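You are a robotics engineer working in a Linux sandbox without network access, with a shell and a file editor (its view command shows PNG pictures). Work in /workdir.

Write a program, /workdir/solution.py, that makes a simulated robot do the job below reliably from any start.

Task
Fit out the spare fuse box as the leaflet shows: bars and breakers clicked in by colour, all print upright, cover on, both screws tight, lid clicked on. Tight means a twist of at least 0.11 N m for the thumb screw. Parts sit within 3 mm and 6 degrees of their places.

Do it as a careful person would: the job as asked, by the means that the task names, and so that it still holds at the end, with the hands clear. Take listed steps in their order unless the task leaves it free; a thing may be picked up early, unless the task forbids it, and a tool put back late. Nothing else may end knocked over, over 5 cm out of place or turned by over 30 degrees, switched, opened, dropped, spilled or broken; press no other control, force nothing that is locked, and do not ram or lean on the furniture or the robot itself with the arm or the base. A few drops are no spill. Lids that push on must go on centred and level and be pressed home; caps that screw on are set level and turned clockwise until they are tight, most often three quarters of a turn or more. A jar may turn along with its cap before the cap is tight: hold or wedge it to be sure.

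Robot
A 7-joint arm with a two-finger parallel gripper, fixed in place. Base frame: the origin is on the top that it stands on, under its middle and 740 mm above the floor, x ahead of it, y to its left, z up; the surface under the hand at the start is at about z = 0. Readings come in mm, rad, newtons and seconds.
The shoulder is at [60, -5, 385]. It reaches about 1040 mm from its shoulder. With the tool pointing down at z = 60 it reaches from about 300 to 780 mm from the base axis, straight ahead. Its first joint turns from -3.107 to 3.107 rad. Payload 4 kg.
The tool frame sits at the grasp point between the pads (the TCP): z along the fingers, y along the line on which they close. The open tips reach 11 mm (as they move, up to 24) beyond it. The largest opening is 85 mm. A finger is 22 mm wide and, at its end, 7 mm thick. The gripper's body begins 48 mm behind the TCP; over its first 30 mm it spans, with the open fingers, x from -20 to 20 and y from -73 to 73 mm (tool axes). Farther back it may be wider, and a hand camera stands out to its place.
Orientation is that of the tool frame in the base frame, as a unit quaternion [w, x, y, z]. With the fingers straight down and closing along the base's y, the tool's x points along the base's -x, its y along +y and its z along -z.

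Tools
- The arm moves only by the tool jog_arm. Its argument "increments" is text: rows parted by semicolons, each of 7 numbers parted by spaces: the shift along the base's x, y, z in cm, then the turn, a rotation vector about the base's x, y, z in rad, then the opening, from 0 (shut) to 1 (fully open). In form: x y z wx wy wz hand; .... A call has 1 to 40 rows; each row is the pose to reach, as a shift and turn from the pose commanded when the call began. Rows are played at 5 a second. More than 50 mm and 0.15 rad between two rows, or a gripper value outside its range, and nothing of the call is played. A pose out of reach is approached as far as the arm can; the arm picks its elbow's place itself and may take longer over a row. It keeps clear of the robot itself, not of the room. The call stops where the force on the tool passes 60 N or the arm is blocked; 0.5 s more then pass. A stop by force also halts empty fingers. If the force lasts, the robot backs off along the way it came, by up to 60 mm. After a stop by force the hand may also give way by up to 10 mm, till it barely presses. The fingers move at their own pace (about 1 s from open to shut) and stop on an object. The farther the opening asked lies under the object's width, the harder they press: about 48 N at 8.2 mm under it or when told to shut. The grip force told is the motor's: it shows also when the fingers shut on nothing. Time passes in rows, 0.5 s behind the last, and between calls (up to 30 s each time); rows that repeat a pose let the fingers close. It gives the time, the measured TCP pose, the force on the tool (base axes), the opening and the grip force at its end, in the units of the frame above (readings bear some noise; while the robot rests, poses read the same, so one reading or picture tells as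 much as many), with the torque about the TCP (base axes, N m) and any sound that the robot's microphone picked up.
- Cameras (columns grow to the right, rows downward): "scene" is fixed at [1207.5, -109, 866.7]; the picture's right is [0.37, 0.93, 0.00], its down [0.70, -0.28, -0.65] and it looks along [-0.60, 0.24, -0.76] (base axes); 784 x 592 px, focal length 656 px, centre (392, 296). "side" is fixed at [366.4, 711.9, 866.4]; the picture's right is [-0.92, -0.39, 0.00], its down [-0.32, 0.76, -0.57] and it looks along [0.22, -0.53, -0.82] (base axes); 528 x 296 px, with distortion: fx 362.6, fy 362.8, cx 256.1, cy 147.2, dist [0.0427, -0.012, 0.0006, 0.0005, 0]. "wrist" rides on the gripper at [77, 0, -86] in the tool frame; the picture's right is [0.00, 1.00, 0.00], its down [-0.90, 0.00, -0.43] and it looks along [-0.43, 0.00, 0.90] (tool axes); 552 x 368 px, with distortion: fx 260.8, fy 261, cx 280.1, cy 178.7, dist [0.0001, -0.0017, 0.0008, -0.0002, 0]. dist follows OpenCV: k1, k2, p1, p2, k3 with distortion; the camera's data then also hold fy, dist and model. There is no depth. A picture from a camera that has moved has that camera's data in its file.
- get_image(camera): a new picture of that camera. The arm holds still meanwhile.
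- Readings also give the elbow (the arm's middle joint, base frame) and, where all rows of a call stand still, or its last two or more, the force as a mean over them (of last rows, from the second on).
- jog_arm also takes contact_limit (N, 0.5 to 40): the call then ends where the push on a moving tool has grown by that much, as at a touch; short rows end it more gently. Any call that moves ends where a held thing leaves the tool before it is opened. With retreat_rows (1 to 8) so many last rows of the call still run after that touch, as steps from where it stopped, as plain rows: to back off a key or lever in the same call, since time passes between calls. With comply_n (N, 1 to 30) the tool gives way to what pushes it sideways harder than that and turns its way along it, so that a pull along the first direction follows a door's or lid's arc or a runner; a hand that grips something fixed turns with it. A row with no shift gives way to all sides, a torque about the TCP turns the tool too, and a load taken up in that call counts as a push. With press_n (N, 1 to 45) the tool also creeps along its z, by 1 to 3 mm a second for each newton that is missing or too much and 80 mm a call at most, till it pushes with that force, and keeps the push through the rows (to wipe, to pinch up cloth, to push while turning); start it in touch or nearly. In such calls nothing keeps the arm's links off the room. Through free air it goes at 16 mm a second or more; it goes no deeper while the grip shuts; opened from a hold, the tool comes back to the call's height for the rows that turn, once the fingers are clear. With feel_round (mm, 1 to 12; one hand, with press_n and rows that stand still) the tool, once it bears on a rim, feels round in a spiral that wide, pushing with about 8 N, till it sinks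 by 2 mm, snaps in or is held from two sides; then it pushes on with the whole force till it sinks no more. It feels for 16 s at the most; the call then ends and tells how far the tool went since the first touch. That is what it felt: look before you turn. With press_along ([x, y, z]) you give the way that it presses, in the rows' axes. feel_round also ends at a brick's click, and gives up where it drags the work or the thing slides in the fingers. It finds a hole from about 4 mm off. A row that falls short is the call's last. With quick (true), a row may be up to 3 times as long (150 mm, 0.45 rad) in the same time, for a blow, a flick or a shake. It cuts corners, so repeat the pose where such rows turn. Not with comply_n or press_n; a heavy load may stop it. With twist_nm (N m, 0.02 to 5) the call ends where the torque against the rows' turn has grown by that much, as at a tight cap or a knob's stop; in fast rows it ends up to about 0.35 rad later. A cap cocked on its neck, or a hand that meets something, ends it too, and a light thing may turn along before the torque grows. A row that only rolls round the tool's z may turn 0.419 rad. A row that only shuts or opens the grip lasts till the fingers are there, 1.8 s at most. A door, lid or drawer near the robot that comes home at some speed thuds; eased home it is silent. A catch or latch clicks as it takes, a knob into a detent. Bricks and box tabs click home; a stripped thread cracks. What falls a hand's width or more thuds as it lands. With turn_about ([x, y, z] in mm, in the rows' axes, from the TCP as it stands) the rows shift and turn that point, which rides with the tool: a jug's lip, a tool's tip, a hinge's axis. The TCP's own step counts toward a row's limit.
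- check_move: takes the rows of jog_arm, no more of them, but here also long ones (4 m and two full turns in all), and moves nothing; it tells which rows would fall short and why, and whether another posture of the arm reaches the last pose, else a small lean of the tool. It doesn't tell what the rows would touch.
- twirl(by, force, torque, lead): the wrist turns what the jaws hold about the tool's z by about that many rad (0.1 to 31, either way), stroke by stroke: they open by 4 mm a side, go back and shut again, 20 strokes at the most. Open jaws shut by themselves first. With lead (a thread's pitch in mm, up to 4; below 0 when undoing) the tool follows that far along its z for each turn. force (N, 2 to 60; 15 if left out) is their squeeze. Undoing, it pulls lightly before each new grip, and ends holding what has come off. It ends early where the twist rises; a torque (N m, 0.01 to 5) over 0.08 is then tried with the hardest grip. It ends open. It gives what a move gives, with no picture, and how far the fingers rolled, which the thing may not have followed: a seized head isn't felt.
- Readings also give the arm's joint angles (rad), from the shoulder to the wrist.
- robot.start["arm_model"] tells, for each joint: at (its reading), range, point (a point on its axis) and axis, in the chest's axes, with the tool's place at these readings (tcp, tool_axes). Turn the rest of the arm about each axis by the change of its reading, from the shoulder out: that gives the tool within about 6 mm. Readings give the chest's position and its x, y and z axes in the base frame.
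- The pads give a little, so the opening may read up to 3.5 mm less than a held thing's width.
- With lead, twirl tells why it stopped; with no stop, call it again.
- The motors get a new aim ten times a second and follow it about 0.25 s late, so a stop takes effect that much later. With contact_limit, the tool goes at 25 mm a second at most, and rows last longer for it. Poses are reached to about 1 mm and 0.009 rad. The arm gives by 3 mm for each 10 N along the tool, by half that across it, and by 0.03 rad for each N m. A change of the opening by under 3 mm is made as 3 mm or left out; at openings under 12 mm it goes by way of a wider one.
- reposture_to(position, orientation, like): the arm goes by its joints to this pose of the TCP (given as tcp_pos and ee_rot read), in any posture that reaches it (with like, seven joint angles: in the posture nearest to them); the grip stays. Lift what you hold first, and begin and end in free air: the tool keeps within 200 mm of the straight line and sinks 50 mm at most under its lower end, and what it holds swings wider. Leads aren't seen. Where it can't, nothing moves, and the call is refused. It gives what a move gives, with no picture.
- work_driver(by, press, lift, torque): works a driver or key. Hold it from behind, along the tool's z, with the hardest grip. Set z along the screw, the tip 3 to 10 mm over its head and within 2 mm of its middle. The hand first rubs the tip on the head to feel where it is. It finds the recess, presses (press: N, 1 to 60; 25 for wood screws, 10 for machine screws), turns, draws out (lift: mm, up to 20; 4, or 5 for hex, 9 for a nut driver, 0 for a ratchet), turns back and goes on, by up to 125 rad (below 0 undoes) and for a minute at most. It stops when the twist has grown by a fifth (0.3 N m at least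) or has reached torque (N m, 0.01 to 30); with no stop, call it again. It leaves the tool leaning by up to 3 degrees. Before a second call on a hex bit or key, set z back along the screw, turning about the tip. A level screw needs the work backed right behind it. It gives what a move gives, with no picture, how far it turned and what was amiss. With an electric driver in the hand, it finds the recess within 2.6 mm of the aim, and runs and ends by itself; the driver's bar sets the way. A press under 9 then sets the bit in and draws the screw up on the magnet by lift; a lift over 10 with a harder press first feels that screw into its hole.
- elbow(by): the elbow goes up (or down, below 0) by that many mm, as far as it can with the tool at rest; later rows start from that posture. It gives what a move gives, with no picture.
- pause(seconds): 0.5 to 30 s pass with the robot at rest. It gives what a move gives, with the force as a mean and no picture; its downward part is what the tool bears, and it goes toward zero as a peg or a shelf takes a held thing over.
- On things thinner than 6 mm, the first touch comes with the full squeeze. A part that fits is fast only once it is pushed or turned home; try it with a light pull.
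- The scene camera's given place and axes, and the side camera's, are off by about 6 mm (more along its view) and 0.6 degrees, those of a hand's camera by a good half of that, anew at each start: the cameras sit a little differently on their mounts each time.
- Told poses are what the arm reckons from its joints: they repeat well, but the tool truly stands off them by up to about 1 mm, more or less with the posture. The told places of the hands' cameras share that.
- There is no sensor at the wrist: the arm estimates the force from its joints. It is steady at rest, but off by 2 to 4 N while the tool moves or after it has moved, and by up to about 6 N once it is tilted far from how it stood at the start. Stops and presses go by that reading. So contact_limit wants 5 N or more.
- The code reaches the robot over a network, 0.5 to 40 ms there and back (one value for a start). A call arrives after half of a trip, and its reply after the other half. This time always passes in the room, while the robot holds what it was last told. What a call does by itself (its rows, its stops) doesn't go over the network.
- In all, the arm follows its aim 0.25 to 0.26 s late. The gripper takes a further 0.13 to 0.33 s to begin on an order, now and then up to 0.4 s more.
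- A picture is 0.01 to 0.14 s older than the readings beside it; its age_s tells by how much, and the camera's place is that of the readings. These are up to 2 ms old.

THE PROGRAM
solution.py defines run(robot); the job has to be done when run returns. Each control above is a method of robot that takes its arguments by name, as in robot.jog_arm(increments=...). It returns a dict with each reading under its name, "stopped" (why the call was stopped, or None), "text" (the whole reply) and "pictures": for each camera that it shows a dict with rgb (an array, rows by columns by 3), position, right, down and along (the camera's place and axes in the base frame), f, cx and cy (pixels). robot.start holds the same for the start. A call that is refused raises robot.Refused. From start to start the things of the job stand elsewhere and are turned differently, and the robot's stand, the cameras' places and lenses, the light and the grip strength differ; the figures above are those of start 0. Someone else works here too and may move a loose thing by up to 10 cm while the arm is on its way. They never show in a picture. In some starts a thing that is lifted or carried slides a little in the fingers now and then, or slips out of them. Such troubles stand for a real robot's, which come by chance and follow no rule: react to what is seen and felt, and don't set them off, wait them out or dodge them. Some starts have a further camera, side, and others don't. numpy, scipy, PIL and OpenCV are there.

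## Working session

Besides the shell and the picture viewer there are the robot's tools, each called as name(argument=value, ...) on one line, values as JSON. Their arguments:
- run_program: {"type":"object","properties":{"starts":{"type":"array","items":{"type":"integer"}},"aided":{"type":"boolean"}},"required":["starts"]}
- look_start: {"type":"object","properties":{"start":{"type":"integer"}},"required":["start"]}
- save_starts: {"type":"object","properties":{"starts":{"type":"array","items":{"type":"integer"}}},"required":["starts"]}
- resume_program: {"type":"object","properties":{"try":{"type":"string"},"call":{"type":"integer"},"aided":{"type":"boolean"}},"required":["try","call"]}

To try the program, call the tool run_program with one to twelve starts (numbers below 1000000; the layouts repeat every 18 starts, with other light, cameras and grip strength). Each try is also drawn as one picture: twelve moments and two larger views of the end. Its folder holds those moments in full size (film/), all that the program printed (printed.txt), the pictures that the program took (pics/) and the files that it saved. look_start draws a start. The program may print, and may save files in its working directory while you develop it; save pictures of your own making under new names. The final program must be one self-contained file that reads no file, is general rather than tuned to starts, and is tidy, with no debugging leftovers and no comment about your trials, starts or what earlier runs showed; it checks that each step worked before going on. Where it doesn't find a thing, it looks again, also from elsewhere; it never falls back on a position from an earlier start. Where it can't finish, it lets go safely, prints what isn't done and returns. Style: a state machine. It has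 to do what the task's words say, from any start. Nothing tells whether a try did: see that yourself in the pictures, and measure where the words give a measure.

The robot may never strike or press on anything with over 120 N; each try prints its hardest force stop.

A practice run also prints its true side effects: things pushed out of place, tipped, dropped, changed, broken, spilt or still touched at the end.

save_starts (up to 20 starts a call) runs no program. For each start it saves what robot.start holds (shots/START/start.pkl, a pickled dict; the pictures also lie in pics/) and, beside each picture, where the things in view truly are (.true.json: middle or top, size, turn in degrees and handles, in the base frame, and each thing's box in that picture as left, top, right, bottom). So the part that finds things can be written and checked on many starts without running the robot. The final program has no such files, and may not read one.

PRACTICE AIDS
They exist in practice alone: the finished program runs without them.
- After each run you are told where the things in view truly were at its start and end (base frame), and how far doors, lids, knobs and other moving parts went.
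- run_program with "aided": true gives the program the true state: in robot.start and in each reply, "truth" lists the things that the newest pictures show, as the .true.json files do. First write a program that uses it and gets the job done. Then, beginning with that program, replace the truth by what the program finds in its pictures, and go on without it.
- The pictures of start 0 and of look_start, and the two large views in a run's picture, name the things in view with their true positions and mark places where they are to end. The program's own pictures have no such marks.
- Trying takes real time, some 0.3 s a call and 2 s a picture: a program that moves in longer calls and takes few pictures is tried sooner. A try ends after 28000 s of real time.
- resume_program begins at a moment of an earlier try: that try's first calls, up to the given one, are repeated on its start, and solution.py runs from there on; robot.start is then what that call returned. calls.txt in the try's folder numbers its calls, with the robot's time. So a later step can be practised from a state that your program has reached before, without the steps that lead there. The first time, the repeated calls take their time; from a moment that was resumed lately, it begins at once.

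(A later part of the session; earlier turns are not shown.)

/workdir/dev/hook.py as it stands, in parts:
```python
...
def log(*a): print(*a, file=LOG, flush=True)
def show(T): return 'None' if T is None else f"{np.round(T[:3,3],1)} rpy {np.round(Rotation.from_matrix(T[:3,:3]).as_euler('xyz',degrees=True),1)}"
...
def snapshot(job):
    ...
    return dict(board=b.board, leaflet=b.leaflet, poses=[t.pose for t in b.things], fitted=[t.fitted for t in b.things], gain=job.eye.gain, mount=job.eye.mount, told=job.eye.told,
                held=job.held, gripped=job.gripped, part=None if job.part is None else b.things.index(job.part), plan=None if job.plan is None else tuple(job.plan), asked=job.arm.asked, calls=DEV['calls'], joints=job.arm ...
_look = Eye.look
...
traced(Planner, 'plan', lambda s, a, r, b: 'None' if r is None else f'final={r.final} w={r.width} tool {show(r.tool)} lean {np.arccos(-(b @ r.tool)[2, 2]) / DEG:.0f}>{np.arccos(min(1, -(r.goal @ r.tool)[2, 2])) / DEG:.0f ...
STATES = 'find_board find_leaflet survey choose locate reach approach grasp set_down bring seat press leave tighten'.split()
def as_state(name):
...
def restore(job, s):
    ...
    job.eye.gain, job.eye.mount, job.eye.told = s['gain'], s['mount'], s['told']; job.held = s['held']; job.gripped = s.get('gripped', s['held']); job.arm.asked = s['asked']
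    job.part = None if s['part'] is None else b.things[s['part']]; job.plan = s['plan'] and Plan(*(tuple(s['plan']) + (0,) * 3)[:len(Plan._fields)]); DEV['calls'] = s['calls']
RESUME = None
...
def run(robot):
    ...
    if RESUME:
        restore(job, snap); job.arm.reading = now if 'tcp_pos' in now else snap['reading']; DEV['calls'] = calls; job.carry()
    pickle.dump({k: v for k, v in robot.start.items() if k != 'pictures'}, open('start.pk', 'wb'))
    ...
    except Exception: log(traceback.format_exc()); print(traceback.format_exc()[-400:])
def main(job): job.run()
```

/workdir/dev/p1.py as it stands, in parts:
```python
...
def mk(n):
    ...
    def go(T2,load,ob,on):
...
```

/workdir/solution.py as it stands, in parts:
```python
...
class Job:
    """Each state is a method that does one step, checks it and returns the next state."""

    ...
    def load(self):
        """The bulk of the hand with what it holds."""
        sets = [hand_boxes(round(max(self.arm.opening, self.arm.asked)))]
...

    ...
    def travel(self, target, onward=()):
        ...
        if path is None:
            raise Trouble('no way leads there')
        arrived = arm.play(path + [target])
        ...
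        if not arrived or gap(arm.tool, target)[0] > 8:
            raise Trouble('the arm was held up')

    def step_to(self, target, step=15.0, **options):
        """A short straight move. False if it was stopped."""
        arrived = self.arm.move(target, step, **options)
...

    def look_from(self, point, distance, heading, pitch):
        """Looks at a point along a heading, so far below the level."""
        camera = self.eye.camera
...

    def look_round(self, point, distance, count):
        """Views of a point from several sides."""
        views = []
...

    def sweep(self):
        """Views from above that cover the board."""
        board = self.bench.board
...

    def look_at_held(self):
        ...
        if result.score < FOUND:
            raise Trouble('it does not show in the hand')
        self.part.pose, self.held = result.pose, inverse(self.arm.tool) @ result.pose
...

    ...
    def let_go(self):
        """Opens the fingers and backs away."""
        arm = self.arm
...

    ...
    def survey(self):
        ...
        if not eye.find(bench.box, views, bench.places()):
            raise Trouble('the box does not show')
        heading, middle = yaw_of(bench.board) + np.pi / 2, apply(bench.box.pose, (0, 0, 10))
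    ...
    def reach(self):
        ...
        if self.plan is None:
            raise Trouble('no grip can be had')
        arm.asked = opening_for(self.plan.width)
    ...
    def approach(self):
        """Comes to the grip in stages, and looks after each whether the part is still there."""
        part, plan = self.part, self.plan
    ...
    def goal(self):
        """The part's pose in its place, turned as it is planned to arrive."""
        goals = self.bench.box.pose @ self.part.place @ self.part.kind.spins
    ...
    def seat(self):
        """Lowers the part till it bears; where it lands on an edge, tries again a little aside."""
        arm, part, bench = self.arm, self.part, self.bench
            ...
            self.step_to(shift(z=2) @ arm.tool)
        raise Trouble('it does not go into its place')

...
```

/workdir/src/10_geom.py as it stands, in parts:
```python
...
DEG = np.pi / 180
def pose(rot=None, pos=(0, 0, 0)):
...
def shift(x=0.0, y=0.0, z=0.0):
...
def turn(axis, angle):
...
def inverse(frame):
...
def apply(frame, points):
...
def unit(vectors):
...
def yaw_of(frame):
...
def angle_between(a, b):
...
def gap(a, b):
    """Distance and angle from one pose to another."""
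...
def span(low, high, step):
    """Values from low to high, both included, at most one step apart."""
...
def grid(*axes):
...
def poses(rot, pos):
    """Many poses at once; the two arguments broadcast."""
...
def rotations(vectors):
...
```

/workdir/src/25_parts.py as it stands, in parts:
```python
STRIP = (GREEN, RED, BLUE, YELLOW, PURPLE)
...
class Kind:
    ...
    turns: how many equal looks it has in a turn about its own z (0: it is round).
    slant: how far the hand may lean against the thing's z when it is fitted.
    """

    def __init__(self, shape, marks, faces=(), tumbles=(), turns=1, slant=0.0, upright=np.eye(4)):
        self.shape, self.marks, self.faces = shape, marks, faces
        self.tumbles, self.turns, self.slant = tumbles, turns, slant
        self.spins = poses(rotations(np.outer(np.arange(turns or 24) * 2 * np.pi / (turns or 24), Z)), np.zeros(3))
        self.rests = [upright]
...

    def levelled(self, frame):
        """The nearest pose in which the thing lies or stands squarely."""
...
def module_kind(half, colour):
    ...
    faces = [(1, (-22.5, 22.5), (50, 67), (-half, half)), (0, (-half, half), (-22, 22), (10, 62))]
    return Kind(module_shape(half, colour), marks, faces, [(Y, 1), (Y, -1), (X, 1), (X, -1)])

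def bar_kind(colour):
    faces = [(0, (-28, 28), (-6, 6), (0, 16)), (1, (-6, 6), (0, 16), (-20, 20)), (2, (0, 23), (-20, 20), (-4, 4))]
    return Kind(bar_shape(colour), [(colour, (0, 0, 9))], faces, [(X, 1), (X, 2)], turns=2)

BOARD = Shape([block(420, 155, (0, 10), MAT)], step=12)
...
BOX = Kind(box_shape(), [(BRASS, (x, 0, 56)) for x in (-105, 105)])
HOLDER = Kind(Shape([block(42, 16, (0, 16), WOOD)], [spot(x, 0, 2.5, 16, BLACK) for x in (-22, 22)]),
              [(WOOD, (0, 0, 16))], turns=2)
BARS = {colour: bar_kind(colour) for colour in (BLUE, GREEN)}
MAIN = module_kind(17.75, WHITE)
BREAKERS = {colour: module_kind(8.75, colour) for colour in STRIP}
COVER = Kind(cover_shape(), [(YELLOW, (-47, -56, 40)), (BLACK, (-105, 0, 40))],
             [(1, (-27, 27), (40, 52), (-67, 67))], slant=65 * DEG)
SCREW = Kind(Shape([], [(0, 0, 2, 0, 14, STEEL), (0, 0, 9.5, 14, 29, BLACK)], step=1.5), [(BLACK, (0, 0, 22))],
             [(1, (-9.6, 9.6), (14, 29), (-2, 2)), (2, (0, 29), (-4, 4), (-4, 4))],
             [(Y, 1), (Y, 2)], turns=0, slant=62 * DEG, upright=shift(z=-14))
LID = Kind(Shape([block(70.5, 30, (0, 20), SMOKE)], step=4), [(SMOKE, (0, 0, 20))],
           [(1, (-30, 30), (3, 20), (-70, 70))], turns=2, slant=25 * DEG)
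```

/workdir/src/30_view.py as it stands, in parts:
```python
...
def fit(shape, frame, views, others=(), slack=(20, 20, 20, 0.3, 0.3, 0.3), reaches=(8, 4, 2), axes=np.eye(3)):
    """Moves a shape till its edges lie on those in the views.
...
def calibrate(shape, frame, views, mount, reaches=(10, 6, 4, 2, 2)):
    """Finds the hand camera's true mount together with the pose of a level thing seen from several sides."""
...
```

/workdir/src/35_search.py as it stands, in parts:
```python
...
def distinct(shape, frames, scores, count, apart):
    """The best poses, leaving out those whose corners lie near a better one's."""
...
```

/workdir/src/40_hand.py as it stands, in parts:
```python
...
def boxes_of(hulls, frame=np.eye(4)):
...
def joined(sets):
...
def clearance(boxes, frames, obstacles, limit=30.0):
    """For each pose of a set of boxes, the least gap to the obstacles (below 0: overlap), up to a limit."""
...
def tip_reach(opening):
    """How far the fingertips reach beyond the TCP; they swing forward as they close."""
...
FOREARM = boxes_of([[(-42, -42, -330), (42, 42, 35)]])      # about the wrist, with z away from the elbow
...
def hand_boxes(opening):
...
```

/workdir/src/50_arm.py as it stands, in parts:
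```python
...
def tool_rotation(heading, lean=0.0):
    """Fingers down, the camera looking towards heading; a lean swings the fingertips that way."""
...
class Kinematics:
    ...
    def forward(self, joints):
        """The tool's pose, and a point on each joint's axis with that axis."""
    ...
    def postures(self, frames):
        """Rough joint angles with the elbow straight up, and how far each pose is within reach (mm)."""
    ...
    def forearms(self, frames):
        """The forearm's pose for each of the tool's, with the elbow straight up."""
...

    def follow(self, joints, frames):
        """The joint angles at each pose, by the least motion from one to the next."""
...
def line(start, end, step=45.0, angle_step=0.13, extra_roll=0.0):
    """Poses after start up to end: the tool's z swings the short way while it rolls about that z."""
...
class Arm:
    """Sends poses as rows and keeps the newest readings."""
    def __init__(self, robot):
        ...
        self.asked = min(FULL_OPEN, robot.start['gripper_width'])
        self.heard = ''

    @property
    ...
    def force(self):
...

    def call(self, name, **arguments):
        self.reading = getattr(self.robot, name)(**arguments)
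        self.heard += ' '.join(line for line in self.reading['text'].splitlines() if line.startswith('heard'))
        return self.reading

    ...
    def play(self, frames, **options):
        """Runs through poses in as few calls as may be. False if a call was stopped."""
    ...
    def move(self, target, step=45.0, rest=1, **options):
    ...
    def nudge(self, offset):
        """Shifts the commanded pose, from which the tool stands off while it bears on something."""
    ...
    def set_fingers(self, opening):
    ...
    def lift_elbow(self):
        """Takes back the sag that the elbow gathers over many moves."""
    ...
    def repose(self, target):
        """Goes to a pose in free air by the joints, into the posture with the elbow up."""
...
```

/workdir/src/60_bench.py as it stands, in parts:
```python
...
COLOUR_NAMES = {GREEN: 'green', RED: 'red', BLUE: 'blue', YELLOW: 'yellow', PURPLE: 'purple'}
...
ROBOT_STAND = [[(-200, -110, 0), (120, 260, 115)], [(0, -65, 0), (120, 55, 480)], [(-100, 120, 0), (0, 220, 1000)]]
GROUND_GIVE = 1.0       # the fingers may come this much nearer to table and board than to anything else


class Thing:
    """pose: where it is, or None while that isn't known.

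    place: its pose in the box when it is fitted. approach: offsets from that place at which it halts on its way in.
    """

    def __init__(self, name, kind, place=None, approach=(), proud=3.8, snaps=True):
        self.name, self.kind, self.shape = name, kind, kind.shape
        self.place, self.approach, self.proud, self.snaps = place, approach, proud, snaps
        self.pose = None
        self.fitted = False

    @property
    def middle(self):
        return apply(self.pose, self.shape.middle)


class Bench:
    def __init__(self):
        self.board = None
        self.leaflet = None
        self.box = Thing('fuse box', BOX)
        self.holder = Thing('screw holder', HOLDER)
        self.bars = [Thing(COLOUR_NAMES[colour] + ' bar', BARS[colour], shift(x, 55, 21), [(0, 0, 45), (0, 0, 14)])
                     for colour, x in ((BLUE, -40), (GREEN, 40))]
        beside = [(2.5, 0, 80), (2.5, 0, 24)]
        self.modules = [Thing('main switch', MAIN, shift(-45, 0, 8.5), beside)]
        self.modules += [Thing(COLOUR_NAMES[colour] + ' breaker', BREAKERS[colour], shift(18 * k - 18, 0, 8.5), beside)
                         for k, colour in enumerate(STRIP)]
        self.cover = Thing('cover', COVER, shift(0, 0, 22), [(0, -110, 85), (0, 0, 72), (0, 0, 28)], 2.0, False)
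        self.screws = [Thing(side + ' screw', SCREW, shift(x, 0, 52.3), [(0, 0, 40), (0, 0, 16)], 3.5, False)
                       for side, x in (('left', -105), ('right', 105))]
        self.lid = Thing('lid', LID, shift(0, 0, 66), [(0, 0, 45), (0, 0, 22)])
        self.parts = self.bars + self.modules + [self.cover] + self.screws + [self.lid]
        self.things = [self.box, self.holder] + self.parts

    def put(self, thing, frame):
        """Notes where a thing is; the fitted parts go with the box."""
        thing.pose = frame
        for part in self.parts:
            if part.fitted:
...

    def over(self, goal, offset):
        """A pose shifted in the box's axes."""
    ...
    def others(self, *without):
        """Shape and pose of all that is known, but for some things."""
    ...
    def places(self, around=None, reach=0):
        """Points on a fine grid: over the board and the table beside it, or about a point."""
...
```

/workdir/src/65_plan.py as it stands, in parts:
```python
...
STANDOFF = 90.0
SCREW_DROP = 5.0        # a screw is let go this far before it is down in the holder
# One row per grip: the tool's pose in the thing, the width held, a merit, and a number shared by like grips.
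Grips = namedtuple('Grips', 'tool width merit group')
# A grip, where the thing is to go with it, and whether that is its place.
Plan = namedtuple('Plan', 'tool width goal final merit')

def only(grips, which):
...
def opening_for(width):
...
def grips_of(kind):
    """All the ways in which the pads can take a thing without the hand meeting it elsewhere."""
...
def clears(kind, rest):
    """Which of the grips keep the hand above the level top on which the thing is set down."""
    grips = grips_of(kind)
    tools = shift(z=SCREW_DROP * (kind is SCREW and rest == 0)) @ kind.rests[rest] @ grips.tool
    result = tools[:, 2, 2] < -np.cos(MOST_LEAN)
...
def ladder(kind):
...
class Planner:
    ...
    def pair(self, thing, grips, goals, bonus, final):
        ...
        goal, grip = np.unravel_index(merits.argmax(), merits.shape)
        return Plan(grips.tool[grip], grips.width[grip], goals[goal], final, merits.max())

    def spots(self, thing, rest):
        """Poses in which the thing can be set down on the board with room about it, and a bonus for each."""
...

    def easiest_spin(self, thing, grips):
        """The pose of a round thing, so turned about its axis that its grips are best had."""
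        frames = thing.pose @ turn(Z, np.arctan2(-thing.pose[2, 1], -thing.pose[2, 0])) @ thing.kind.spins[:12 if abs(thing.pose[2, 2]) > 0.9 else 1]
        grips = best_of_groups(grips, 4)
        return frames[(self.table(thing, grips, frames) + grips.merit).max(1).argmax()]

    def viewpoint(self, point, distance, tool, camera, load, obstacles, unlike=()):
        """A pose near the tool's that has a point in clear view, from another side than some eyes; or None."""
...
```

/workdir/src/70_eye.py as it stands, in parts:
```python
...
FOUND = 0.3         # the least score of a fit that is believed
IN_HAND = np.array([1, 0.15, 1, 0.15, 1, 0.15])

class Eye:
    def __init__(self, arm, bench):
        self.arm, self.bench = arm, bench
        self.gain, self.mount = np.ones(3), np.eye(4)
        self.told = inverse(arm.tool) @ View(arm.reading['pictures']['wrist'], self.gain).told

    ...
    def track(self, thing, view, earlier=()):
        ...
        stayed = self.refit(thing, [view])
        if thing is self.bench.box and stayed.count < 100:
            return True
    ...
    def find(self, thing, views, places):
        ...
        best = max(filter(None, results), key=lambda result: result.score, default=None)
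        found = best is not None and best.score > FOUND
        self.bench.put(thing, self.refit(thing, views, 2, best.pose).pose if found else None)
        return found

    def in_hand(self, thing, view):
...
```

```bash
cd /workdir; python - <<'E'
def sub(f,a,b):
    s=open(f).read(); assert s.count(a)==1,(f,a,s.count(a)); open(f,'w').write(s.replace(a,b))
def between(f,a,b,new):
    s=open(f).read(); i=s.index(a); j=s.index(b,i); open(f,'w').write(s[:i]+new+s[j:])
P='src/65_plan.py'
sub(P,"SCREW_DROP = 5.0        # a screw is let go this far before it is down in the holder","SCREW_RISE = 4.3        # how far a screw's head stands off the cover before it is turned")
sub(P,"shift(z=SCREW_DROP * (kind is SCREW and rest == 0))","shift(z=SCREW_RISE * (kind is SCREW and rest == 0))")
sub(P,"'tool width goal final merit'","'tool width goal final'")
sub(P,"goals[goal], final, merits.max())","goals[goal], final)")
between(P,"    def spots(self","    def easiest_spin",'''    def spots(self, thing, rest, *grip_sets):
        """Poses in which the thing can be set down on the board, in reach with a grip of each set, and a bonus for each."""
        bench = self.bench
        lying = shift(*-apply(thing.kind.rests[rest], thing.shape.middle)[:2], 10) @ thing.kind.rests[rest]
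        x, y, yaw = grid(span(-400, 400, 25), span(-125, 125, 25), np.arange(0, 360, 22.5) * DEG).T
        goals = poses(rotations(np.outer(yaw, Z)), np.c_[x, y, 0 * x]) @ lying
        inside = (BOARD.bounds[1, :2] - np.abs(goals[:, :2, :3] @ thing.shape.corners.T + goals[:, :2, 3:]).max(2)).min(1)
        goals = bench.board @ goals
        loose = joined([boxes_of(shape.hulls, frame) for shape, frame in bench.others(thing) if shape is not BOARD])
        room = clearance(boxes_of(thing.shape.bounds), goals, loose, 45.0)
        bonus = (0.3 * room / 45 + 0.2 * np.minimum(inside, 45) / 45
                 - np.abs(np.linalg.norm(goals[:, :2, 3], axis=1) - 550) / 1500
                 - np.linalg.norm(goals[:, :2, 3] - thing.middle[:2], axis=1) / 3000)
        ease = np.min([self.kinematics.ease(goals[:, None] @ best_few(grips, 8).tool).reshape(len(goals), -1).max(1)
                       for grips in grip_sets], 0)
        usable = np.flatnonzero((inside > 4) & (room > 8) & (ease > 0))
        chosen = usable[distinct(thing.shape, goals[usable], (bonus + 0.3 * ease)[usable], 200, thing.shape.radius * 0.35 + 20)]
        return goals[chosen], bonus[chosen]

    def set_down(self, thing, rest, onward):
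        """A plan that sets the thing down in one of its rests, where one of the onward grips can take it."""
        grips = self.usable(thing, only(grips_of(thing.kind), clears(thing.kind, rest)), [thing.pose])
        if not len(grips.merit) or not len(onward.merit):
            return None
        onward = best_few(onward, 12)
        goals, bonus = self.spots(thing, rest, grips, onward)
        if not len(goals):
            return None
        return self.pair(thing, best_few(grips, 24), goals, bonus + (self.table(thing, onward, goals) + onward.merit).max(1), False)

    def lay_aside(self, thing, tool, width):
        """A plan that sets a held thing down with the grip that the hand has on it, or None."""
        thing.pose = thing.kind.easiest(thing.pose, -tool[:3, 2])
        grip = Grips((inverse(thing.pose) @ tool)[None], np.array([width]), np.zeros(1), np.zeros(1))
        for rest in range(thing.kind is SCREW, len(thing.kind.rests)):
            goals, bonus = self.spots(thing, rest, grip)
            plan = self.pair(thing, grip, goals, bonus, False) if len(goals) else None
            if plan:
                return plan
        return None

    def plan(self, thing):
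        """The next move of a thing: to its place, else to stand upright, else to lie where it can be stood up."""
        kind, grips = thing.kind, grips_of(thing.kind)
        goals = self.bench.box.pose @ thing.place @ kind.spins
        final = only(grips, (grips.tool[:, 2, 2] < 1e-6 - np.cos(kind.slant)) & (grips.group < 100))
        final = only(final, np.isfinite(self.table(thing, final, goals[::1 if kind.turns else 3]).max(0)))
        thing.pose = kind.easiest(thing.pose, Z)
        if kind is SCREW and abs(thing.pose[2, 2]) > 0.9:
            thing.pose = self.easiest_spin(thing, grips)
        plan = self.pair(thing, best_of_groups(self.usable(thing, final, [thing.pose]), 40 if kind.turns else 6), goals, 0, True)
        if kind is not SCREW:
            plan = plan or self.set_down(thing, 0, final)
        for rest, onward in ladder(kind).items():
            plan = plan or self.set_down(thing, rest, onward)
        return plan

''')
between(P,"    def easiest_spin","    def viewpoint",'''    def easiest_spin(self, thing, grips):
        """The pose of a round thing that stands, so turned about its axis that its grips are best had."""
        frames, grips = thing.pose @ thing.kind.spins[:12], best_of_groups(grips, 4)
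        return frames[(self.table(thing, grips, frames) + grips.merit).max(1).argmax()]

''')
s=open(P).read().replace('.easiest(','.canonical('); open(P,'w').write(s)
K='src/25_parts.py'
sub(K,'''    def levelled(self, frame):''','''    def canonical(self, frame, up):
        """Of the poses that look the same, one that is like one of the rests when a direction is taken as up."""
        up = up @ frame[:3, :3]
        if self.turns == 0:
            return frame @ turn(Z, np.arctan2(-up[1], -up[0]))
        return frame @ max(self.spins, key=lambda spin: max(rest[2, :3] @ spin[:3, :3].T @ up for rest in self.rests))

    def misfit(self, frame, goal):
        """The shift of the thing's middle from where a goal has it, and the angle by which it is turned from there."""
        angle = min(gap(frame @ spin, goal)[1] for spin in self.spins) if self.turns else angle_between(frame[:3, 2], goal[:3, 2])
        return apply(frame, self.shape.middle) - apply(goal, self.shape.middle), angle

    def levelled(self, frame):''')
sub(K,'''    slant: how far the hand may lean against the thing's z when it is fitted.
    """

    def __init__(self, shape, marks, faces=(), tumbles=(), turns=1, slant=0.0, upright=np.eye(4)):
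        self.shape, self.marks, self.faces = shape, marks, faces
''','''    slant: how far the hand may lean against the thing's z when it is fitted.
    knob: where the shut fingers press it home, if it is of a sort that clicks.
    """

    def __init__(self, shape, marks, faces=(), tumbles=(), turns=1, slant=0.0, knob=None, upright=np.eye(4)):
        self.shape, self.marks, self.faces, self.knob = shape, marks, faces, knob
''')
sub(K,"[(Y, 1), (Y, -1), (X, 1), (X, -1)])","[(Y, 1), (Y, -1), (X, 1), (X, -1)], knob=(0, 11, 67))")
sub(K,"[(X, 1), (X, 2)], turns=2)","[(X, 1), (X, 2)], turns=2, knob=(0, 0, 23))")
sub(K,"turns=2, slant=25 * DEG)","turns=2, slant=25 * DEG, knob=(0, 0, 20))")
B='src/60_bench.py'
between(B,"class Thing:","    def over(",'''class Thing:
    """pose: where it is, or None while that isn't known.

    place: its pose in the box when it is fitted.
    approach: offsets from that place at which it halts on its way in.
    proud: how far above its place it may come to bear, if it is rightly set.
    """

    def __init__(self, name, kind, place=np.eye(4), approach=(), proud=3.8):
        self.name, self.kind, self.shape = name, kind, kind.shape
        self.place, self.approach, self.proud = place, approach, proud
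        self.pose = None
        self.fitted = False
        self.setbacks = 0

    @property
    def middle(self):
        return apply(self.pose, self.shape.middle)


class Bench:
    def __init__(self):
        self.board = None
        self.leaflet = None
        self.box = Thing('fuse box', BOX)
        self.box.fitted = True
        self.holder = Thing('screw holder', HOLDER)
        self.bars = [Thing(COLOUR_NAMES[colour] + ' bar', BARS[colour], shift(x, 55, 21), [(0, 0, 45), (0, 0, 14)])
                     for colour, x in ((BLUE, -40), (GREEN, 40))]
        beside = [(2.5, 0, 80), (2.5, 0, 24)]
        self.modules = [Thing('main switch', MAIN, shift(-45, 0, 8.5), beside)]
        self.modules += [Thing(COLOUR_NAMES[colour] + ' breaker', BREAKERS[colour], shift(18 * k - 18, 0, 8.5), beside)
                         for k, colour in enumerate(STRIP)]
        self.cover = Thing('cover', COVER, shift(0, 0, 22), [(0, -110, 85), (0, 0, 72), (0, 0, 28)], 2.0)
        self.screws = [Thing(side + ' screw', SCREW, shift(x, 0, 48 + SCREW_RISE), [(0, 0, 40), (0, 0, 16)], 3.5)
                       for side, x in (('left', -105), ('right', 105))]
        self.lid = Thing('lid', LID, shift(0, 0, 66), [(0, 0, 45), (0, 0, 22)])
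        # The leaflet's steps; within one, the order is free.
        self.steps = [self.bars, *([module] for module in self.modules), [self.cover], self.screws, [self.lid]]
        self.parts = sum(self.steps, [])
        self.things = [self.box, self.holder] + self.parts

    @property
    def anchor(self):
        """The thing by which the box's pose is seen."""
        return self.cover if self.cover.fitted else self.box

    def put(self, thing, frame):
        """Notes where a thing is; the box and its fitted parts go together."""
        thing.pose = frame
        if thing.fitted:
            box = frame @ inverse(thing.place)
            for other in self.things:
                if other.fitted:
                    other.pose = box @ other.place

''')
sub(P,"SCREW_RISE = 4.3        # how far a screw's head stands off the cover before it is turned\n","")
sub(B,"GROUND_GIVE = 1.0 ","SCREW_RISE = 4.3        # how far a screw's head stands off the cover before it is turned\nGROUND_GIVE = 1.0 ")
A='src/50_arm.py'
sub(A,'''    def follow(self, joints, frames):''','''    def hub(self, frame, point):
        """A roomy pose high up towards a point, in which the last joint stands as it does for a given pose."""
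        roll = np.clip(self.postures(frame)[0][0, 6], -2.3, 2.3)
        return self.forward(np.array([np.arctan2(point[1], point[0]), 0.45, 0, 1.25, 0, np.pi - 1.7, roll]))[0]

    def follow(self, joints, frames):''')
sub(A,'''    def call(self, name, **arguments):''','''    def holds(self, width):
        return self.asked < width and -4.5 < self.opening - width < 2.5

    def call(self, name, **arguments):''')
Ey='src/70_eye.py'
sub(Ey,"if thing is self.bench.box and stayed.count < 100:","if thing.fitted and stayed.count < 100:")
sub(Ey,'''        found = best is not None and best.score > FOUND
        self.bench.put(thing, self.refit(thing, views, 2, best.pose).pose if found else None)
        return found
''','''        if best is None or best.score < FOUND:
            return False
        self.bench.put(thing, self.refit(thing, views, 2, best.pose).pose)
        return True
''')
sub(Ey,"self.gain, self.mount = np.ones(3), np.eye(4)\n","self.gain, self.mount, self.calibrated = np.ones(3), np.eye(4), False\n")
E
cat > src/80_job.py <<'E'


# ----------------------------------------------------------------------------
# The job, as a state machine
# ----------------------------------------------------------------------------

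TOUCH = 7.0             # N by which the force grows where a guarded move meets something
MOST_PUSH = 50.0        # N
SQUEEZE = 10.0          # mm under a thing's width that give the full grip
FEEL = [(0, 0), (0, 0.8), (0, -0.8), (0.8, 0), (-0.8, 0), (0, 1.6), (0, -1.6), (1, 1), (-1, -1), (1, -1), (-1, 1)]
TWIST = 0.17            # N m, with a margin over what counts as tight
PITCH = 0.7
SCREW_TURN = SCREW_RISE / PITCH * 2 * np.pi
MOST_SETBACKS = 8       # for one part
MOST_PICKS = 60         # in all


class Trouble(Exception):
    """A step didn't work out. retry: the state to go on with, if the usual recovery isn't needed."""

    def __init__(self, reason, retry=None):
        super().__init__(reason)
        self.retry = retry


class Job:
    """Each state is a method that does one step, checks it and returns the next state."""

    def __init__(self, robot):
        self.arm, self.bench = Arm(robot), Bench()
        self.eye = Eye(self.arm, self.bench)
        self.planner = Planner(self.bench, self.arm.kinematics)
        self.part = self.bench.box      # the thing that is being worked on
        self.views = []                 # those that have shown it where it now lies
        self.plan = None
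        self.held = None                # its pose in the tool while it is in the hand
        self.gripped = None             # that pose as it was when the fingers shut, or after the last slide
        self.picks = 0
        self.turned = {screw.name: 0.0 for screw in self.bench.screws}
        self.tight = set()

    def run(self, state):
        while state is not None:
            try:
                state = state()
            except (Trouble, self.arm.robot.Refused) as trouble:
                state = self.after(trouble, state)

    def after(self, trouble, state):
        """The state that follows a setback."""
        print(f'{self.part.name}: {trouble}')
        self.part.setbacks += 1
        if state == self.give_up:
            return self.report
        if self.part.setbacks > MOST_SETBACKS or self.picks > MOST_PICKS:
            return self.give_up
        if self.bench.leaflet is None:
            return self.find_board
        return getattr(trouble, 'retry', None) or self.recover

    # Moves that the states share

    def load(self):
        """The bulk of the hand with what it holds."""
        sets = [hand_boxes(round(max(self.arm.opening, self.arm.asked)))]
        return joined(sets + ([] if self.held is None else [boxes_of(self.part.shape.hulls, self.held)]))

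    def obstacles(self):
        return self.bench.obstacles(None if self.held is None else self.part)

    def carry(self):
        """Lets the held part follow the hand, if it is still in it."""
        if self.held is not None:
            self.part.pose = self.arm.tool @ self.held
            if not self.arm.holds(self.plan.width):
                raise Trouble('it has left the fingers')

    def route(self, target, onward=()):
        self.arm.lift_elbow()
        return self.planner.route(self.arm.tool, self.arm.joints, target, self.load(), self.obstacles(), onward)

    def follow(self, path):
        arrived = self.arm.play(path + path[-1:])
        self.carry()
        if not arrived or gap(self.arm.tool, path[-1])[0] > 8:
            raise Trouble('the arm was held up')

    def travel(self, target, onward=()):
        """Goes round all obstacles to a pose; if need be, by way of a new posture high over the board."""
        arm = self.arm
        path = self.route(target, onward)
        if path is None:
            hub = arm.kinematics.hub(arm.tool, self.bench.board[:3, 3])
            self.follow(self.route(hub) or line(arm.tool, pose(arm.tool[:3, :3], hub[:3, 3])))
            arm.repose(arm.kinematics.hub(target, self.bench.board[:3, 3]))
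            path = self.route(target, onward)
        if path is None:
            raise Trouble('no way leads there')
        self.follow(path)

    def step_to(self, target, step=15.0, **options):
        """A short straight move. False if it was stopped."""
        arrived = self.arm.move(target, step, **options)
        self.carry()
        return arrived

    def rise(self, height):
        self.arm.play([shift(z=min(way, height)) @ self.arm.tool for way in (3, 8, 16, 28, 45, 70, 100)] + [shift(z=height) @ self.arm.tool])
        self.carry()

    def back_off(self, distance):
        self.arm.play([backed(self.arm.tool, min(way, distance)) for way in (8, 20, 40, 65, STANDOFF, STANDOFF)])

    def let_go(self):
        """Opens the fingers and backs away."""
        self.arm.set_fingers(opening_for(self.plan.width))
        self.held = None
        self.back_off(STANDOFF)

    def push(self):
        """Presses straight down, giving way to the sides, till something clicks; then takes the load off."""
        arm = self.arm
        arm.nudge((0, 0, 1))
        aim, zero, top = arm.tool[:3, 3], arm.force, arm.tool[2, 3]
        inward = -unit(aim * [1, 1, 0])
        while not arm.clicked and arm.force[2] - zero[2] < MOST_PUSH and arm.tool[2, 3] > top - 9:
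            bearing = arm.force[2] - zero[2] > 3
            offset = 0.2 * (arm.force - zero) * [1, 1, 0] * bearing + 0.8 * inward * bearing - 3 * Z
            aim = aim + offset
            if not arm.nudge(offset):
                aim = arm.tool[:3, 3]
                break
        arm.nudge(arm.tool[:3, 3] - aim)
        self.carry()

    # Looks that the states share

    def look(self):
        return self.eye.look(None if self.held is None else self.part)

    def look_from(self, point, distance, heading, pitch):
        """Looks at a point along a heading, so far below the level."""
        camera = self.eye.camera
        rot = tool_rotation(heading, np.pi / 2 - pitch - angle_between(camera[:3, 2], Z))
        self.travel(pose(rot, point - rot @ (camera[:3, 3] + distance * camera[:3, 2])))
        return self.look()

    def look_round(self, point, distance, count):
        """Views of a point from several sides."""
        views = []
        for _ in range(count):
            target = self.planner.viewpoint(point, distance, self.arm.tool, self.eye.camera, self.load(),
                                            self.obstacles(), [view.eye for view in views])
            if target is not None:
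                self.travel(target)
                views.append(self.look())
        return views

    def sweep(self):
        """Views from above that cover the board."""
        board = self.bench.board
        stops = [apply(board, (x, 20, 0)) for x in (270, 90, -90, -250)]
        if np.linalg.norm(stops[0] - self.arm.tool[:3, 3]) > np.linalg.norm(stops[-1] - self.arm.tool[:3, 3]):
            stops.reverse()
        return [self.look_from(stop, 370, yaw_of(board) + np.pi / 2, 88 * DEG) for stop in stops]

    def scour(self, thing):
        """Looks for a missing thing from nearer by, all over the board and beside it."""
        stops = [(x, 150) for x in (400, 200, -300)] + [(x, -70) for x in (-380, -190, 0, 190, 380)]
        for x, y in stops:
            point = apply(self.bench.board, (x, y, 10))
            if self.eye.find(thing, self.look_round(point, 260, 2), self.bench.places(point, 220)):
                return True
        return False

    def look_at_held(self):
        """Takes a picture and finds how the part sits between the pads; None if it doesn't show there."""
        self.part.pose = self.arm.tool @ self.gripped
        view = self.look()
        result, slid = self.eye.in_hand(self.part, view)
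        if result.score < IN_SIGHT:
            return None
        self.part.pose, self.held = result.pose, inverse(self.arm.tool) @ result.pose
        if slid:
            self.gripped = self.held
        return view

    def goal(self):
        """The part's pose in its place, turned as it is planned to arrive."""
        goals = self.bench.box.pose @ self.part.place @ self.part.kind.spins
        return min(goals, key=lambda goal: gap(goal, self.plan.goal)[1])

    def lined_up(self, offset, most):
        """Whether the part is over its place, shifted by an offset, and turned as it should be."""
        miss, angle = self.part.kind.misfit(self.part.pose, self.bench.over(self.goal(), offset))
        return np.linalg.norm(miss[:2]) < most and angle < (3 if self.part.kind.turns else 6) * DEG

    def look_at_both(self):
        """Brings the poses of the held part and of the box up to date."""
        view = self.look_at_held()
        if view is None:
            raise Trouble('it does not show in the hand')
        if not self.eye.track(self.bench.anchor, view):
            raise Trouble('the box is not where it was')
        tool = self.goal() @ inverse(self.held)
        if clearance(hand_boxes(self.plan.width), tool, self.obstacles())[0] < 0:
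            raise Trouble('it has slid too far in the fingers')

    # States: getting to know the bench

    def find_board(self):
        arm, bench = self.arm, self.bench
        self.follow(line(arm.tool, raised(arm.tool, 390)))
        for swing_by in (0.6, -1.2, 0.6):
            bench.board = find_board([self.eye.picture('scene')])
            if bench.board is not None:
                return self.find_leaflet
            self.follow(line(arm.tool, turn(Z, swing_by) @ arm.tool))
        raise Trouble('its board does not show')

    def find_leaflet(self):
        """The leaflet stands tall beside the board; the arm keeps high till it knows where."""
        bench = self.bench
        heading = yaw_of(bench.board) + np.pi / 2
        self.arm.repose(pose(tool_rotation(heading), apply(bench.board, (0, -40, 390))))
        self.eye.balance([self.look()])
        views = []
        for x in (0, 120, -120):
            views.append(self.look_from(apply(bench.board, (x, 230, 140)), 330, heading, 40 * DEG))
            result = find_leaflet(views, bench.board)
            if result.score > IN_SIGHT:
                bench.leaflet = result.pose
                return self.survey
        raise Trouble('its leaflet does not show')

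    def survey(self):
        bench, eye = self.bench, self.eye
        views = eye.balance(self.sweep())
        if not eye.find(bench.anchor, views, bench.places()) and not self.scour(bench.anchor):
            raise Trouble('the box does not show')
        if not eye.calibrated:
            heading, middle = yaw_of(bench.board) + np.pi / 2, apply(bench.box.pose, (0, 0, 10))
            views += [self.look_from(middle, 260, heading + side, pitch * DEG)
                      for side, pitch in ((np.pi / 2, 65), (0, 70), (-np.pi / 2, 75))]
            eye.mount, bench.box.pose = calibrate(BOX.shape, bench.box.pose, views, eye.mount)
            bench.board = fit(BOARD, bench.board, views[:4], (), (20, 20, 0.01, 1e-4, 1e-4, 0.05), (16, 8, 4, 2)).pose
            eye.calibrated = True
        for thing in [bench.cover, *bench.modules[::-1], *bench.bars, bench.holder, *bench.screws, bench.lid]:
            if not thing.fitted:
                eye.find(thing, views, bench.places())
        return self.choose

    def choose(self):
        """Takes up the leaflet's next step."""
        for step in self.bench.steps:
            left = [part for part in step if not part.fitted]
            loose = [part for part in step if part.kind is SCREW and part.name not in self.tight]
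            if left or loose:
                self.part = min(left or loose, key=lambda part: part.setbacks)
                return self.locate if left else self.tighten
        return self.finish

    # States: picking up

    def locate(self):
        part, bench = self.part, self.bench
        if part.pose is None and not self.scour(part):
            raise Trouble('it does not show')
        self.views = self.look_round(part.middle, 170 + part.shape.radius, 2)
        if not self.eye.find(part, self.views, bench.places(part.middle, 130)):
            part.pose = None
            raise Trouble('it is not where it was')
        return self.reach

    def reach(self):
        arm, part = self.arm, self.part
        self.picks += 1
        self.plan = self.planner.plan(part)
        if self.plan is None or self.picks > MOST_PICKS:
            raise Trouble('no grip can be had')
        arm.asked = opening_for(self.plan.width)
        grip = part.pose @ self.plan.tool
        self.travel(backed(grip, STANDOFF), [grip])
        return self.approach

    def approach(self):
        """Comes to the grip in stages, and looks after each whether the part is still there."""
        part, plan = self.part, self.plan
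        for distance in (STANDOFF, 35, 0):
            free = distance == STANDOFF or self.step_to(backed(part.pose @ plan.tool, distance), contact_limit=TOUCH)
            self.views.append(self.look())
            if not (free and self.eye.track(part, self.views[-1], self.views[:-1])):
                self.back_off(STANDOFF - distance)
                raise Trouble('it is not where it was' if free else 'the hand met something', self.locate)
        return self.grasp

    def grasp(self):
        arm, part, plan = self.arm, self.part, self.plan
        self.held = self.gripped = centred(inverse(arm.tool) @ part.pose, plan.tool)
        arm.set_fingers(max(0, plan.width - SQUEEZE))
        if not arm.holds(plan.width):
            self.let_go()
            raise Trouble('the fingers did not shut on it', self.locate)
        self.rise(60)
        if self.look_at_held() is None:
            raise Trouble('it does not show in the hand')
        return self.bring if plan.final else self.set_down

    def set_down(self):
        goal = self.plan.goal
        tool = goal @ inverse(self.held)
        self.travel(shift(z=30) @ tool, [tool])
        self.look_at_held()
        tool = goal @ inverse(self.held)
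        if self.step_to(shift(z=8) @ tool, contact_limit=TOUCH):
            self.step_to(shift(z=-3) @ tool, 1.5, contact_limit=5)
        self.let_go()
        self.part.pose = goal
        return self.locate

    # States: fitting

    def bring(self):
        """Takes the part to just over its place, and looks at both at each halt."""
        first, *halts = self.part.approach
        tool = self.goal() @ inverse(self.held)
        self.travel(self.bench.over(tool, first), [tool])
        self.look_at_both()
        for offset in halts + halts[-1:] * 2:
            if not self.step_to(self.bench.over(self.goal(), offset) @ inverse(self.held), contact_limit=TOUCH):
                self.rise(50)
                raise Trouble('it met something over its place', self.bring)
            self.look_at_both()
            if offset == halts[-1] and self.lined_up(offset, 2.0):
                return self.seat
        raise Trouble('it does not line up with its place')

    def seat(self):
        """Lowers the part till it bears; where it lands on an edge, tries again a little aside."""
        arm, part, bench = self.arm, self.part, self.bench
        arm.clicked = False
        tool, height = self.goal() @ inverse(self.held), part.approach[-1][2] - 3
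        for aside in FEEL:
            self.step_to(bench.over(tool, (*aside, height + 1.5)), 5)
            self.step_to(bench.over(tool, (*aside, -4)), 2, contact_limit=TOUCH)
            height = arm.tool[2, 3] - tool[2, 3]
            if height < part.proud:
                break
            self.step_to(shift(z=2) @ arm.tool)
        if not arm.clicked and (height >= part.proud or self.look_at_held() is None or not self.lined_up((0, 0, 0), 2.5)):
            self.rise(60)
            raise Trouble('it does not go into its place', self.bring if part.setbacks % 2 == 0 else None)
        return self.press

    def press(self):
        """Clicks the part in with the grip that the hand has on it, if that is near its middle, and lets go."""
        arm, part = self.arm, self.part
        if part.kind.knob is not None and not arm.clicked and abs(self.plan.tool[0, 3]) < 12:
            self.push()
        else:
            arm.nudge((0, 0, 2))
        self.let_go()
        if part.kind.knob is None:
            return self.check
        return self.note if arm.clicked else self.poke

    def poke(self):
        """Clicks the part in with the shut fingers."""
        arm, part = self.arm, self.part
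        goal = self.goal()
        point = apply(goal, part.kind.knob) + tip_reach(0) * Z
        tool = max((pose(tool_rotation(yaw_of(goal) + side), point) for side in (np.pi / 2, -np.pi / 2)),
                   key=lambda tool: arm.kinematics.ease(tool)[0])
        arm.asked = 0
        self.travel(shift(z=30) @ tool, [tool])
        if self.step_to(shift(z=8) @ tool, contact_limit=TOUCH):
            self.step_to(shift(z=-3) @ tool, 2, contact_limit=TOUCH)
            self.push()
        home = arm.tool[2, 3] - tool[2, 3]
        self.rise(80)
        if not arm.clicked:
            raise Trouble(f'it did not click, and stands {home:.1f} mm proud', self.locate)
        return self.note

    def check(self):
        """Looks whether a part that doesn't click has stayed in its place."""
        part, goal = self.part, self.goal()
        part.pose = goal
        views = self.look_round(part.middle, 170 + part.shape.radius, 2)
        found = self.eye.find(part, views, self.bench.places(part.middle, 130))
        miss, angle = part.kind.misfit(part.pose, goal)
        if not found or np.linalg.norm(miss) > 3.5 or angle > (3 if part.kind.turns else 15) * DEG:
            raise Trouble('it has not stayed in its place', self.locate)
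        return self.note

    def note(self):
        self.part.fitted = True
        self.bench.put(self.bench.box, self.bench.box.pose)
        return self.choose

    def tighten(self):
        """Twirls the screw down, and tries the twist once more after it has stopped."""
        arm, screw = self.arm, self.part
        sunk = min(SCREW_RISE, self.turned[screw.name] / SCREW_TURN * SCREW_RISE)
        arm.asked = 32
        for height in (60, 0):
            point = apply(screw.pose, (0, 0, 17.5 + tip_reach(19) - sunk))
            tool = pose(tool_rotation(np.arctan2(point[1], point[0]) + np.pi), point)
            if height:
                self.travel(shift(z=height) @ tool, [tool])
                if not self.eye.track(self.bench.anchor, self.look()):
                    raise Trouble('the box is not where it was')
            elif not self.step_to(tool, contact_limit=TOUCH):
                raise Trouble('the hand met something')
        firm = 0
        while firm < 2 and self.turned[screw.name] < 2 * SCREW_TURN:
            reply = arm.call('twirl', by=31, torque=TWIST, lead=PITCH)
            self.turned[screw.name] += float(reply['fingers rolled'])
            if reply['stopped'] and 'torque asked' not in reply['stopped']:
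                arm.asked = arm.opening
                raise Trouble(reply['stopped'])
            firm = firm + 1 if reply['stopped'] and (not firm or float(reply['fingers rolled']) < 0.5) else bool(reply['stopped'])
        arm.asked = 32
        self.rise(80)
        if firm < 2:
            self.turned[screw.name], screw.fitted = 0.0, False
            raise Trouble('its thread has not taken', self.locate)
        if self.turned[screw.name] < 0.6 * SCREW_TURN:
            raise Trouble('it binds before it is down', self.tighten)
        self.tight.add(screw.name)
        return self.choose

    # States: setbacks and the end

    def recover(self):
        """Frees the hand and looks the bench over anew."""
        arm, bench, part = self.arm, self.bench, self.part
        if self.held is not None and arm.holds(self.plan.width):
            self.rise(60)
            self.eye.find(bench.anchor, self.look_round(bench.box.middle, 330, 2), bench.places(bench.box.middle, 130))
            self.look_at_held()
            plan = self.planner.lay_aside(part, arm.tool, self.plan.width)
            if plan is None:
                raise Trouble('there is no room to set it down', self.bring if self.plan.final else self.set_down)
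            self.plan = plan
            self.held = self.gripped = inverse(plan.tool)
            return self.set_down
        if self.held is not None:
            self.held = part.pose = None
            arm.set_fingers(opening_for(self.plan.width))
        self.back_off(STANDOFF)
        return self.survey

    def give_up(self):
        """Lowers what the hand holds till it bears on something, lets go and stands clear."""
        if self.held is not None:
            self.arm.move(shift(z=-apply(self.part.pose, self.part.shape.corners)[:, 2].min()) @ self.arm.tool, 5, contact_limit=TOUCH)
            self.let_go()
        self.back_off(STANDOFF)
        return self.report

    def finish(self):
        self.rise(100)
        return self.report

    def report(self):
        undone = [f'{part.name} not fitted' for part in self.bench.parts if not part.fitted]
        undone += [f'{screw.name} not tight' for screw in self.bench.screws if screw.name not in self.tight]
        print('Not done: ' + ', '.join(undone) if undone else 'The fuse box is fitted out.')


def run(robot):
    job = Job(robot)
    job.run(job.find_board)
E
python - <<'E'
def sub(f,a,b):
    s=open(f).read(); assert s.count(a)==1,(f,a,s.count(a)); open(f,'w').write(s.replace(a,b))
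A='/workdir/src/50_arm.py'
sub(A,"        self.heard = ''\n","        self.clicked = False\n")
sub(A,"        self.heard += ' '.join(line for line in self.reading['text'].splitlines() if line.startswith('heard'))\n",
"        self.clicked |= any(line.startswith('heard') and ('snap' in line or 'click' in line) for line in self.reading['text'].splitlines())\n")
sub('/workdir/src/70_eye.py',"IN_HAND = np","IN_SIGHT = 0.2      # the same for a thing that is known to be there\nIN_HAND = np")
H='/workdir/dev/hook.py'
sub(H,"'find_board find_leaflet survey choose locate reach approach grasp set_down bring seat press leave tighten'","'find_board find_leaflet survey choose locate reach approach grasp set_down bring seat press poke check note tighten recover give_up finish'")
sub(H,"if k in ('tries', 'moves')})","if k in ('picks', 'turned', 'tight')}, setbacks=[t.setbacks for t in b.things])")
sub(H,"    job.part = None if","    b.box.fitted = job.eye.calibrated = b.box.pose is not None; b.box.fitted = True; vars(job).update(s.get('extra', {}))\n    job.part = None if")
sub(H,"def main(job): job.run()","""def main(job): job.run(job.find_board)
_after = Job.after
def after(self, trouble, state):
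    log('!! TROUBLE', self.part.name, trouble); return _after(self, trouble, state)
Job.after = after
_fl = find_leaflet
def find_leaflet(*a):
    r = _fl(*a); log('   leaflet', round(r.score, 2), show(r.pose)); return r""")
sub(H,"DEV['calls'] = calls; job.carry()","DEV['calls'] = calls")
E
export OMP_NUM_THREADS=1 OPENBLAS_NUM_THREADS=1; (timeout 500 python dev/p1.py 0 1 3 4 7 > /tmp/pa.txt 2>&1 &); timeout 500 python dev/p1.py 9 10 16 17; sleep 45; cat /tmp/pa.txt
```

```text
9  |blue 2>0 60>30 0>0 |green 48>37 0>0 |main 0>0 37>52 0>0 |green |red |blue |yellow |purple |cover 52>53x21 |left 23>23(4s) 45>45(3s) |right 8>8(4s) 30>60(3s) |lid 22>23(3s)x51
10  |blue 37>52 0>0 flip |green 18>45 30>60 0>0 q3=1.3 |main 45>45 0>0 |green |red |blue |yellow |purple |cover 30>30x10 |left 45>45(3s) |right 15>15(4s) 30>60(4s) |lid 0>0(2s)x-0
16  |blue 0>0 |green 27>60 0>0 |main 21>60 0>0 |green |red |blue |yellow |purple |cover 15>15x11 |left 23>23(4s) 30>60(3s) |right 15>15(4s) 30>60(3s) |lid 7>8x20
17  |blue 3>0 53>37 0>0 |green 15>7 53>37 NOROUTE 0>0 |main 1>0 |green |red |blue |yellow |purple |cover 30>30x10 |left 15>15(4s) 45>45(3s) flip |right 23>23(4s) 30>60(3s) |lid 7>8x20
0  |blue 3>0 52>37 0>0 |green 4>0 53>38 0>0 |main 0>0 60>30 0>0 |green |red |blue |yellow |purple |cover 15>15x11 |left 30>60(3s) |right 15>15(3s) |lid 0>0(3s)x-0
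1  |blue 41>52 0>0 |green 7>0 52>37 0>0 |main 10>0 45>45 0>0 |green |red |blue |yellow |purple |cover 30>30x10 |left 38>52(3s) |right 7>8(4s) 30>60(4s) |lid 7>7x2
3  |blue 33>60 NOROUTE 23>22 15>15 15>15 |green 28>52 0>0 |main 0>0 45>45 0>0 |green |red |blue |yellow |purple |cover 23>22x72 NOROUTE |left 8>7(4s) 30>60(3s) |right 22>22(4s) 37>52(3s) |lid 8>8x1
4  |blue 17>8 0>0 0>0 0>0 |green 27>60 0>0 |main 37>52 q3=-1.3 0>0 |green |red |blue |yellow |purple |cover 22>23x-27 |left 38>38(4s) 30>60(4s) |right 15>15(3s) |lid 0>0x-0
7  |blue 31>60 0>0 |green 13>8 52>38 0>0 |main 9>0 60>30 0>0 |green |red |blue |yellow |purple |cover 15>15x11 |left 23>22(3s) |right 30>30(4s) 30>60(3s) |lid 0>0x-0
```

```bash
cd /workdir; cat > dev/a7.py <<'E'
exec(open('/workdir/dev/p1.py').read().split("if __name__")[0])
for n in (3,4):
  b,P=mk(n); p=b.bars[0]; print(n,p.pose[2,:3])
  for i in range(3):
    pl=P.plan(p); print(pl.width,pl.goal[2,:3],show(inverse(b.board)@pl.goal)); p.pose=pl.goal
    for rest in (0,1):
        u=P.usable(p,only(grips_of(p.kind),clears(p.kind,rest)),[p.pose]); print('  rest',rest,'usable',len(u.merit),np.unique(u.width))
        if rest==1 and len(u.merit):
            on=ladder(p.kind)[1]; goals,bonus=P.spots(p,1,u,on); t=P.table(p,on,goals); t2=P.table(p,best_few(u,24),goals); print('  ',len(goals),np.isfinite(t).sum(0),np.isfinite(t2).sum(0), (np.isfinite(t2).any(1)&np.isfinite(t).any(1)).sum())
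E
python dev/a7.py
```

```text
3 [-0.    1.    0.06]
56.0 [-0. -0. -1.] [-175. -125.   33.] rpy [180.   0. 180.]
  rest 0 usable 0 []
  rest 1 usable 39 [56.]
   24 [0 0] [0 0 1 1 2 2] 0
56.0 [-0.  0. -1.] [-200.  -50.   33.] rpy [180.   0.  90.]
  rest 0 usable 0 []
  rest 1 usable 14 [56.]
   23 [0 0] [0 1 0] 0
56.0 [-0.  0. -1.] [-200.  -50.   33.] rpy [180.   0.  90.]
  rest 0 usable 0 []
  rest 1 usable 14 [56.]
   23 [0 0] [0 1 0] 0
4 [-0.17  0.35 -0.92]
56.0 [ 0. -0. -1.] [-175.   75.   33.] rpy [180.    0.   67.5]
  rest 0 usable 0 []
  rest 1 usable 15 [56.]
   34 [4 1] [0 1 4] 0
56.0 [ 0. -0. -1.] [-175.   75.   33.] rpy [180.    0.   67.5]
  rest 0 usable 0 []
  rest 1 usable 15 [56.]
   34 [4 1] [0 1 4] 0
56.0 [ 0. -0. -1.] [-175.   75.   33.] rpy [180.    0.   67.5]
  rest 0 usable 0 []
  rest 1 usable 15 [56.]
   34 [4 1] [0 1 4] 0
```

```bash
cd /workdir; cat > dev/a7.py <<'E'
exec(open('/workdir/dev/p1.py').read().split("if __name__")[0])
b,P=mk(3); p=b.bars[0]; K=P.kinematics; on=ladder(p.kind)[1]; rest=1
lying = shift(*-apply(p.kind.rests[rest], p.shape.middle)[:2], 10) @ p.kind.rests[rest]
x, y, yaw = grid(span(-400, 400, 25), span(-125, 125, 25), np.arange(0, 360, 22.5) * DEG).T
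goals = b.board@poses(rotations(np.outer(yaw, Z)), np.c_[x, y, 0 * x]) @ lying
loose = joined([boxes_of(shape.hulls, frame) for shape, frame in b.others(p) if shape is not BOARD])
room = clearance(boxes_of(p.shape.bounds), goals, loose, 45.0); ok=room>8; print(ok.sum())
ob=b.obstacles(p)
for g in on.tool:
    T=goals[ok]@g; e0=K.ease(T); e1=K.ease(backed(T,90)); f=clearance(FOREARM,K.forearms(T),ob,36)>31.8
    c=[clearance(hand_boxes(w),backed(T,d),ob,6) for w,d in ((56,0),(66,0),(66,12),(66,30),(66,90))]
    print((e0>0).sum(),(e1>0).sum(),((e0>0)&(e1>0)&f).sum(),[((e0>0)&(e1>0)&f&(cc>1.8)).sum() for cc in c],[np.round(cc.max(),2) for cc in c])
    J=K.postures(T)[0]; sp=K.postures(T)[1]
    print('  fails: reach',(sp<4).mean().round(2),'q4',(J[:,3]>2.48).mean().round(2),'q5',(np.abs(J[:,4])>2.4).mean().round(2),'q6hi',(J[:,5]>1.98).mean().round(2),'q6lo',(J[:,5]<.15).mean().round(2),'q7',(np.abs(J[:,6])>2.8).mean().round(2))
print(K.limits)
for t in b.things: print(t.name,np.round(apply(inverse(b.board),t.middle)),end='; ')
E
python dev/a7.py
```

```text
1186
279 281 200 [np.int64(54), np.int64(53), np.int64(73), np.int64(120), np.int64(200)] [np.int64(3), np.int64(5), np.int64(6), np.int64(6), np.int64(6)]
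  fails: reach 0.45 q4 0.05 q5 0.08 q6hi 0.26 q6lo 0.0 q7 0.33
243 252 147 [np.int64(28), np.int64(24), np.int64(38), np.int64(65), np.int64(147)] [np.int64(2), np.int64(4), np.int64(6), np.int64(6), np.int64(6)]
  fails: reach 0.46 q4 0.04 q5 0.08 q6hi 0.29 q6lo 0.0 q7 0.34
[[-3.05  3.05]
 [-2.2   2.2 ]
 [-3.05  3.05]
 [ 0.03  2.53]
 [-3.05  3.05]
 [-2.04  2.04]
 [-3.05  3.05]]
fuse box [-6. 14. 41.]; screw holder [242. 109.  19.]; blue bar [-153. -129.   19.]; green bar [  82. -134.   17.]; main switch [ 169. -132.   30.]; green breaker [337.  19.  47.]; red breaker [202.  19.  49.]; blue breaker [287. -93.  48.]; yellow breaker [269.  19.  48.]; purple breaker [355. -93.  46.]; cover [-374.  -56.   40.]; left screw [162.  72.  21.]; right screw [253. 198.   7.]; lid [-231.   93.   21.]; 
```

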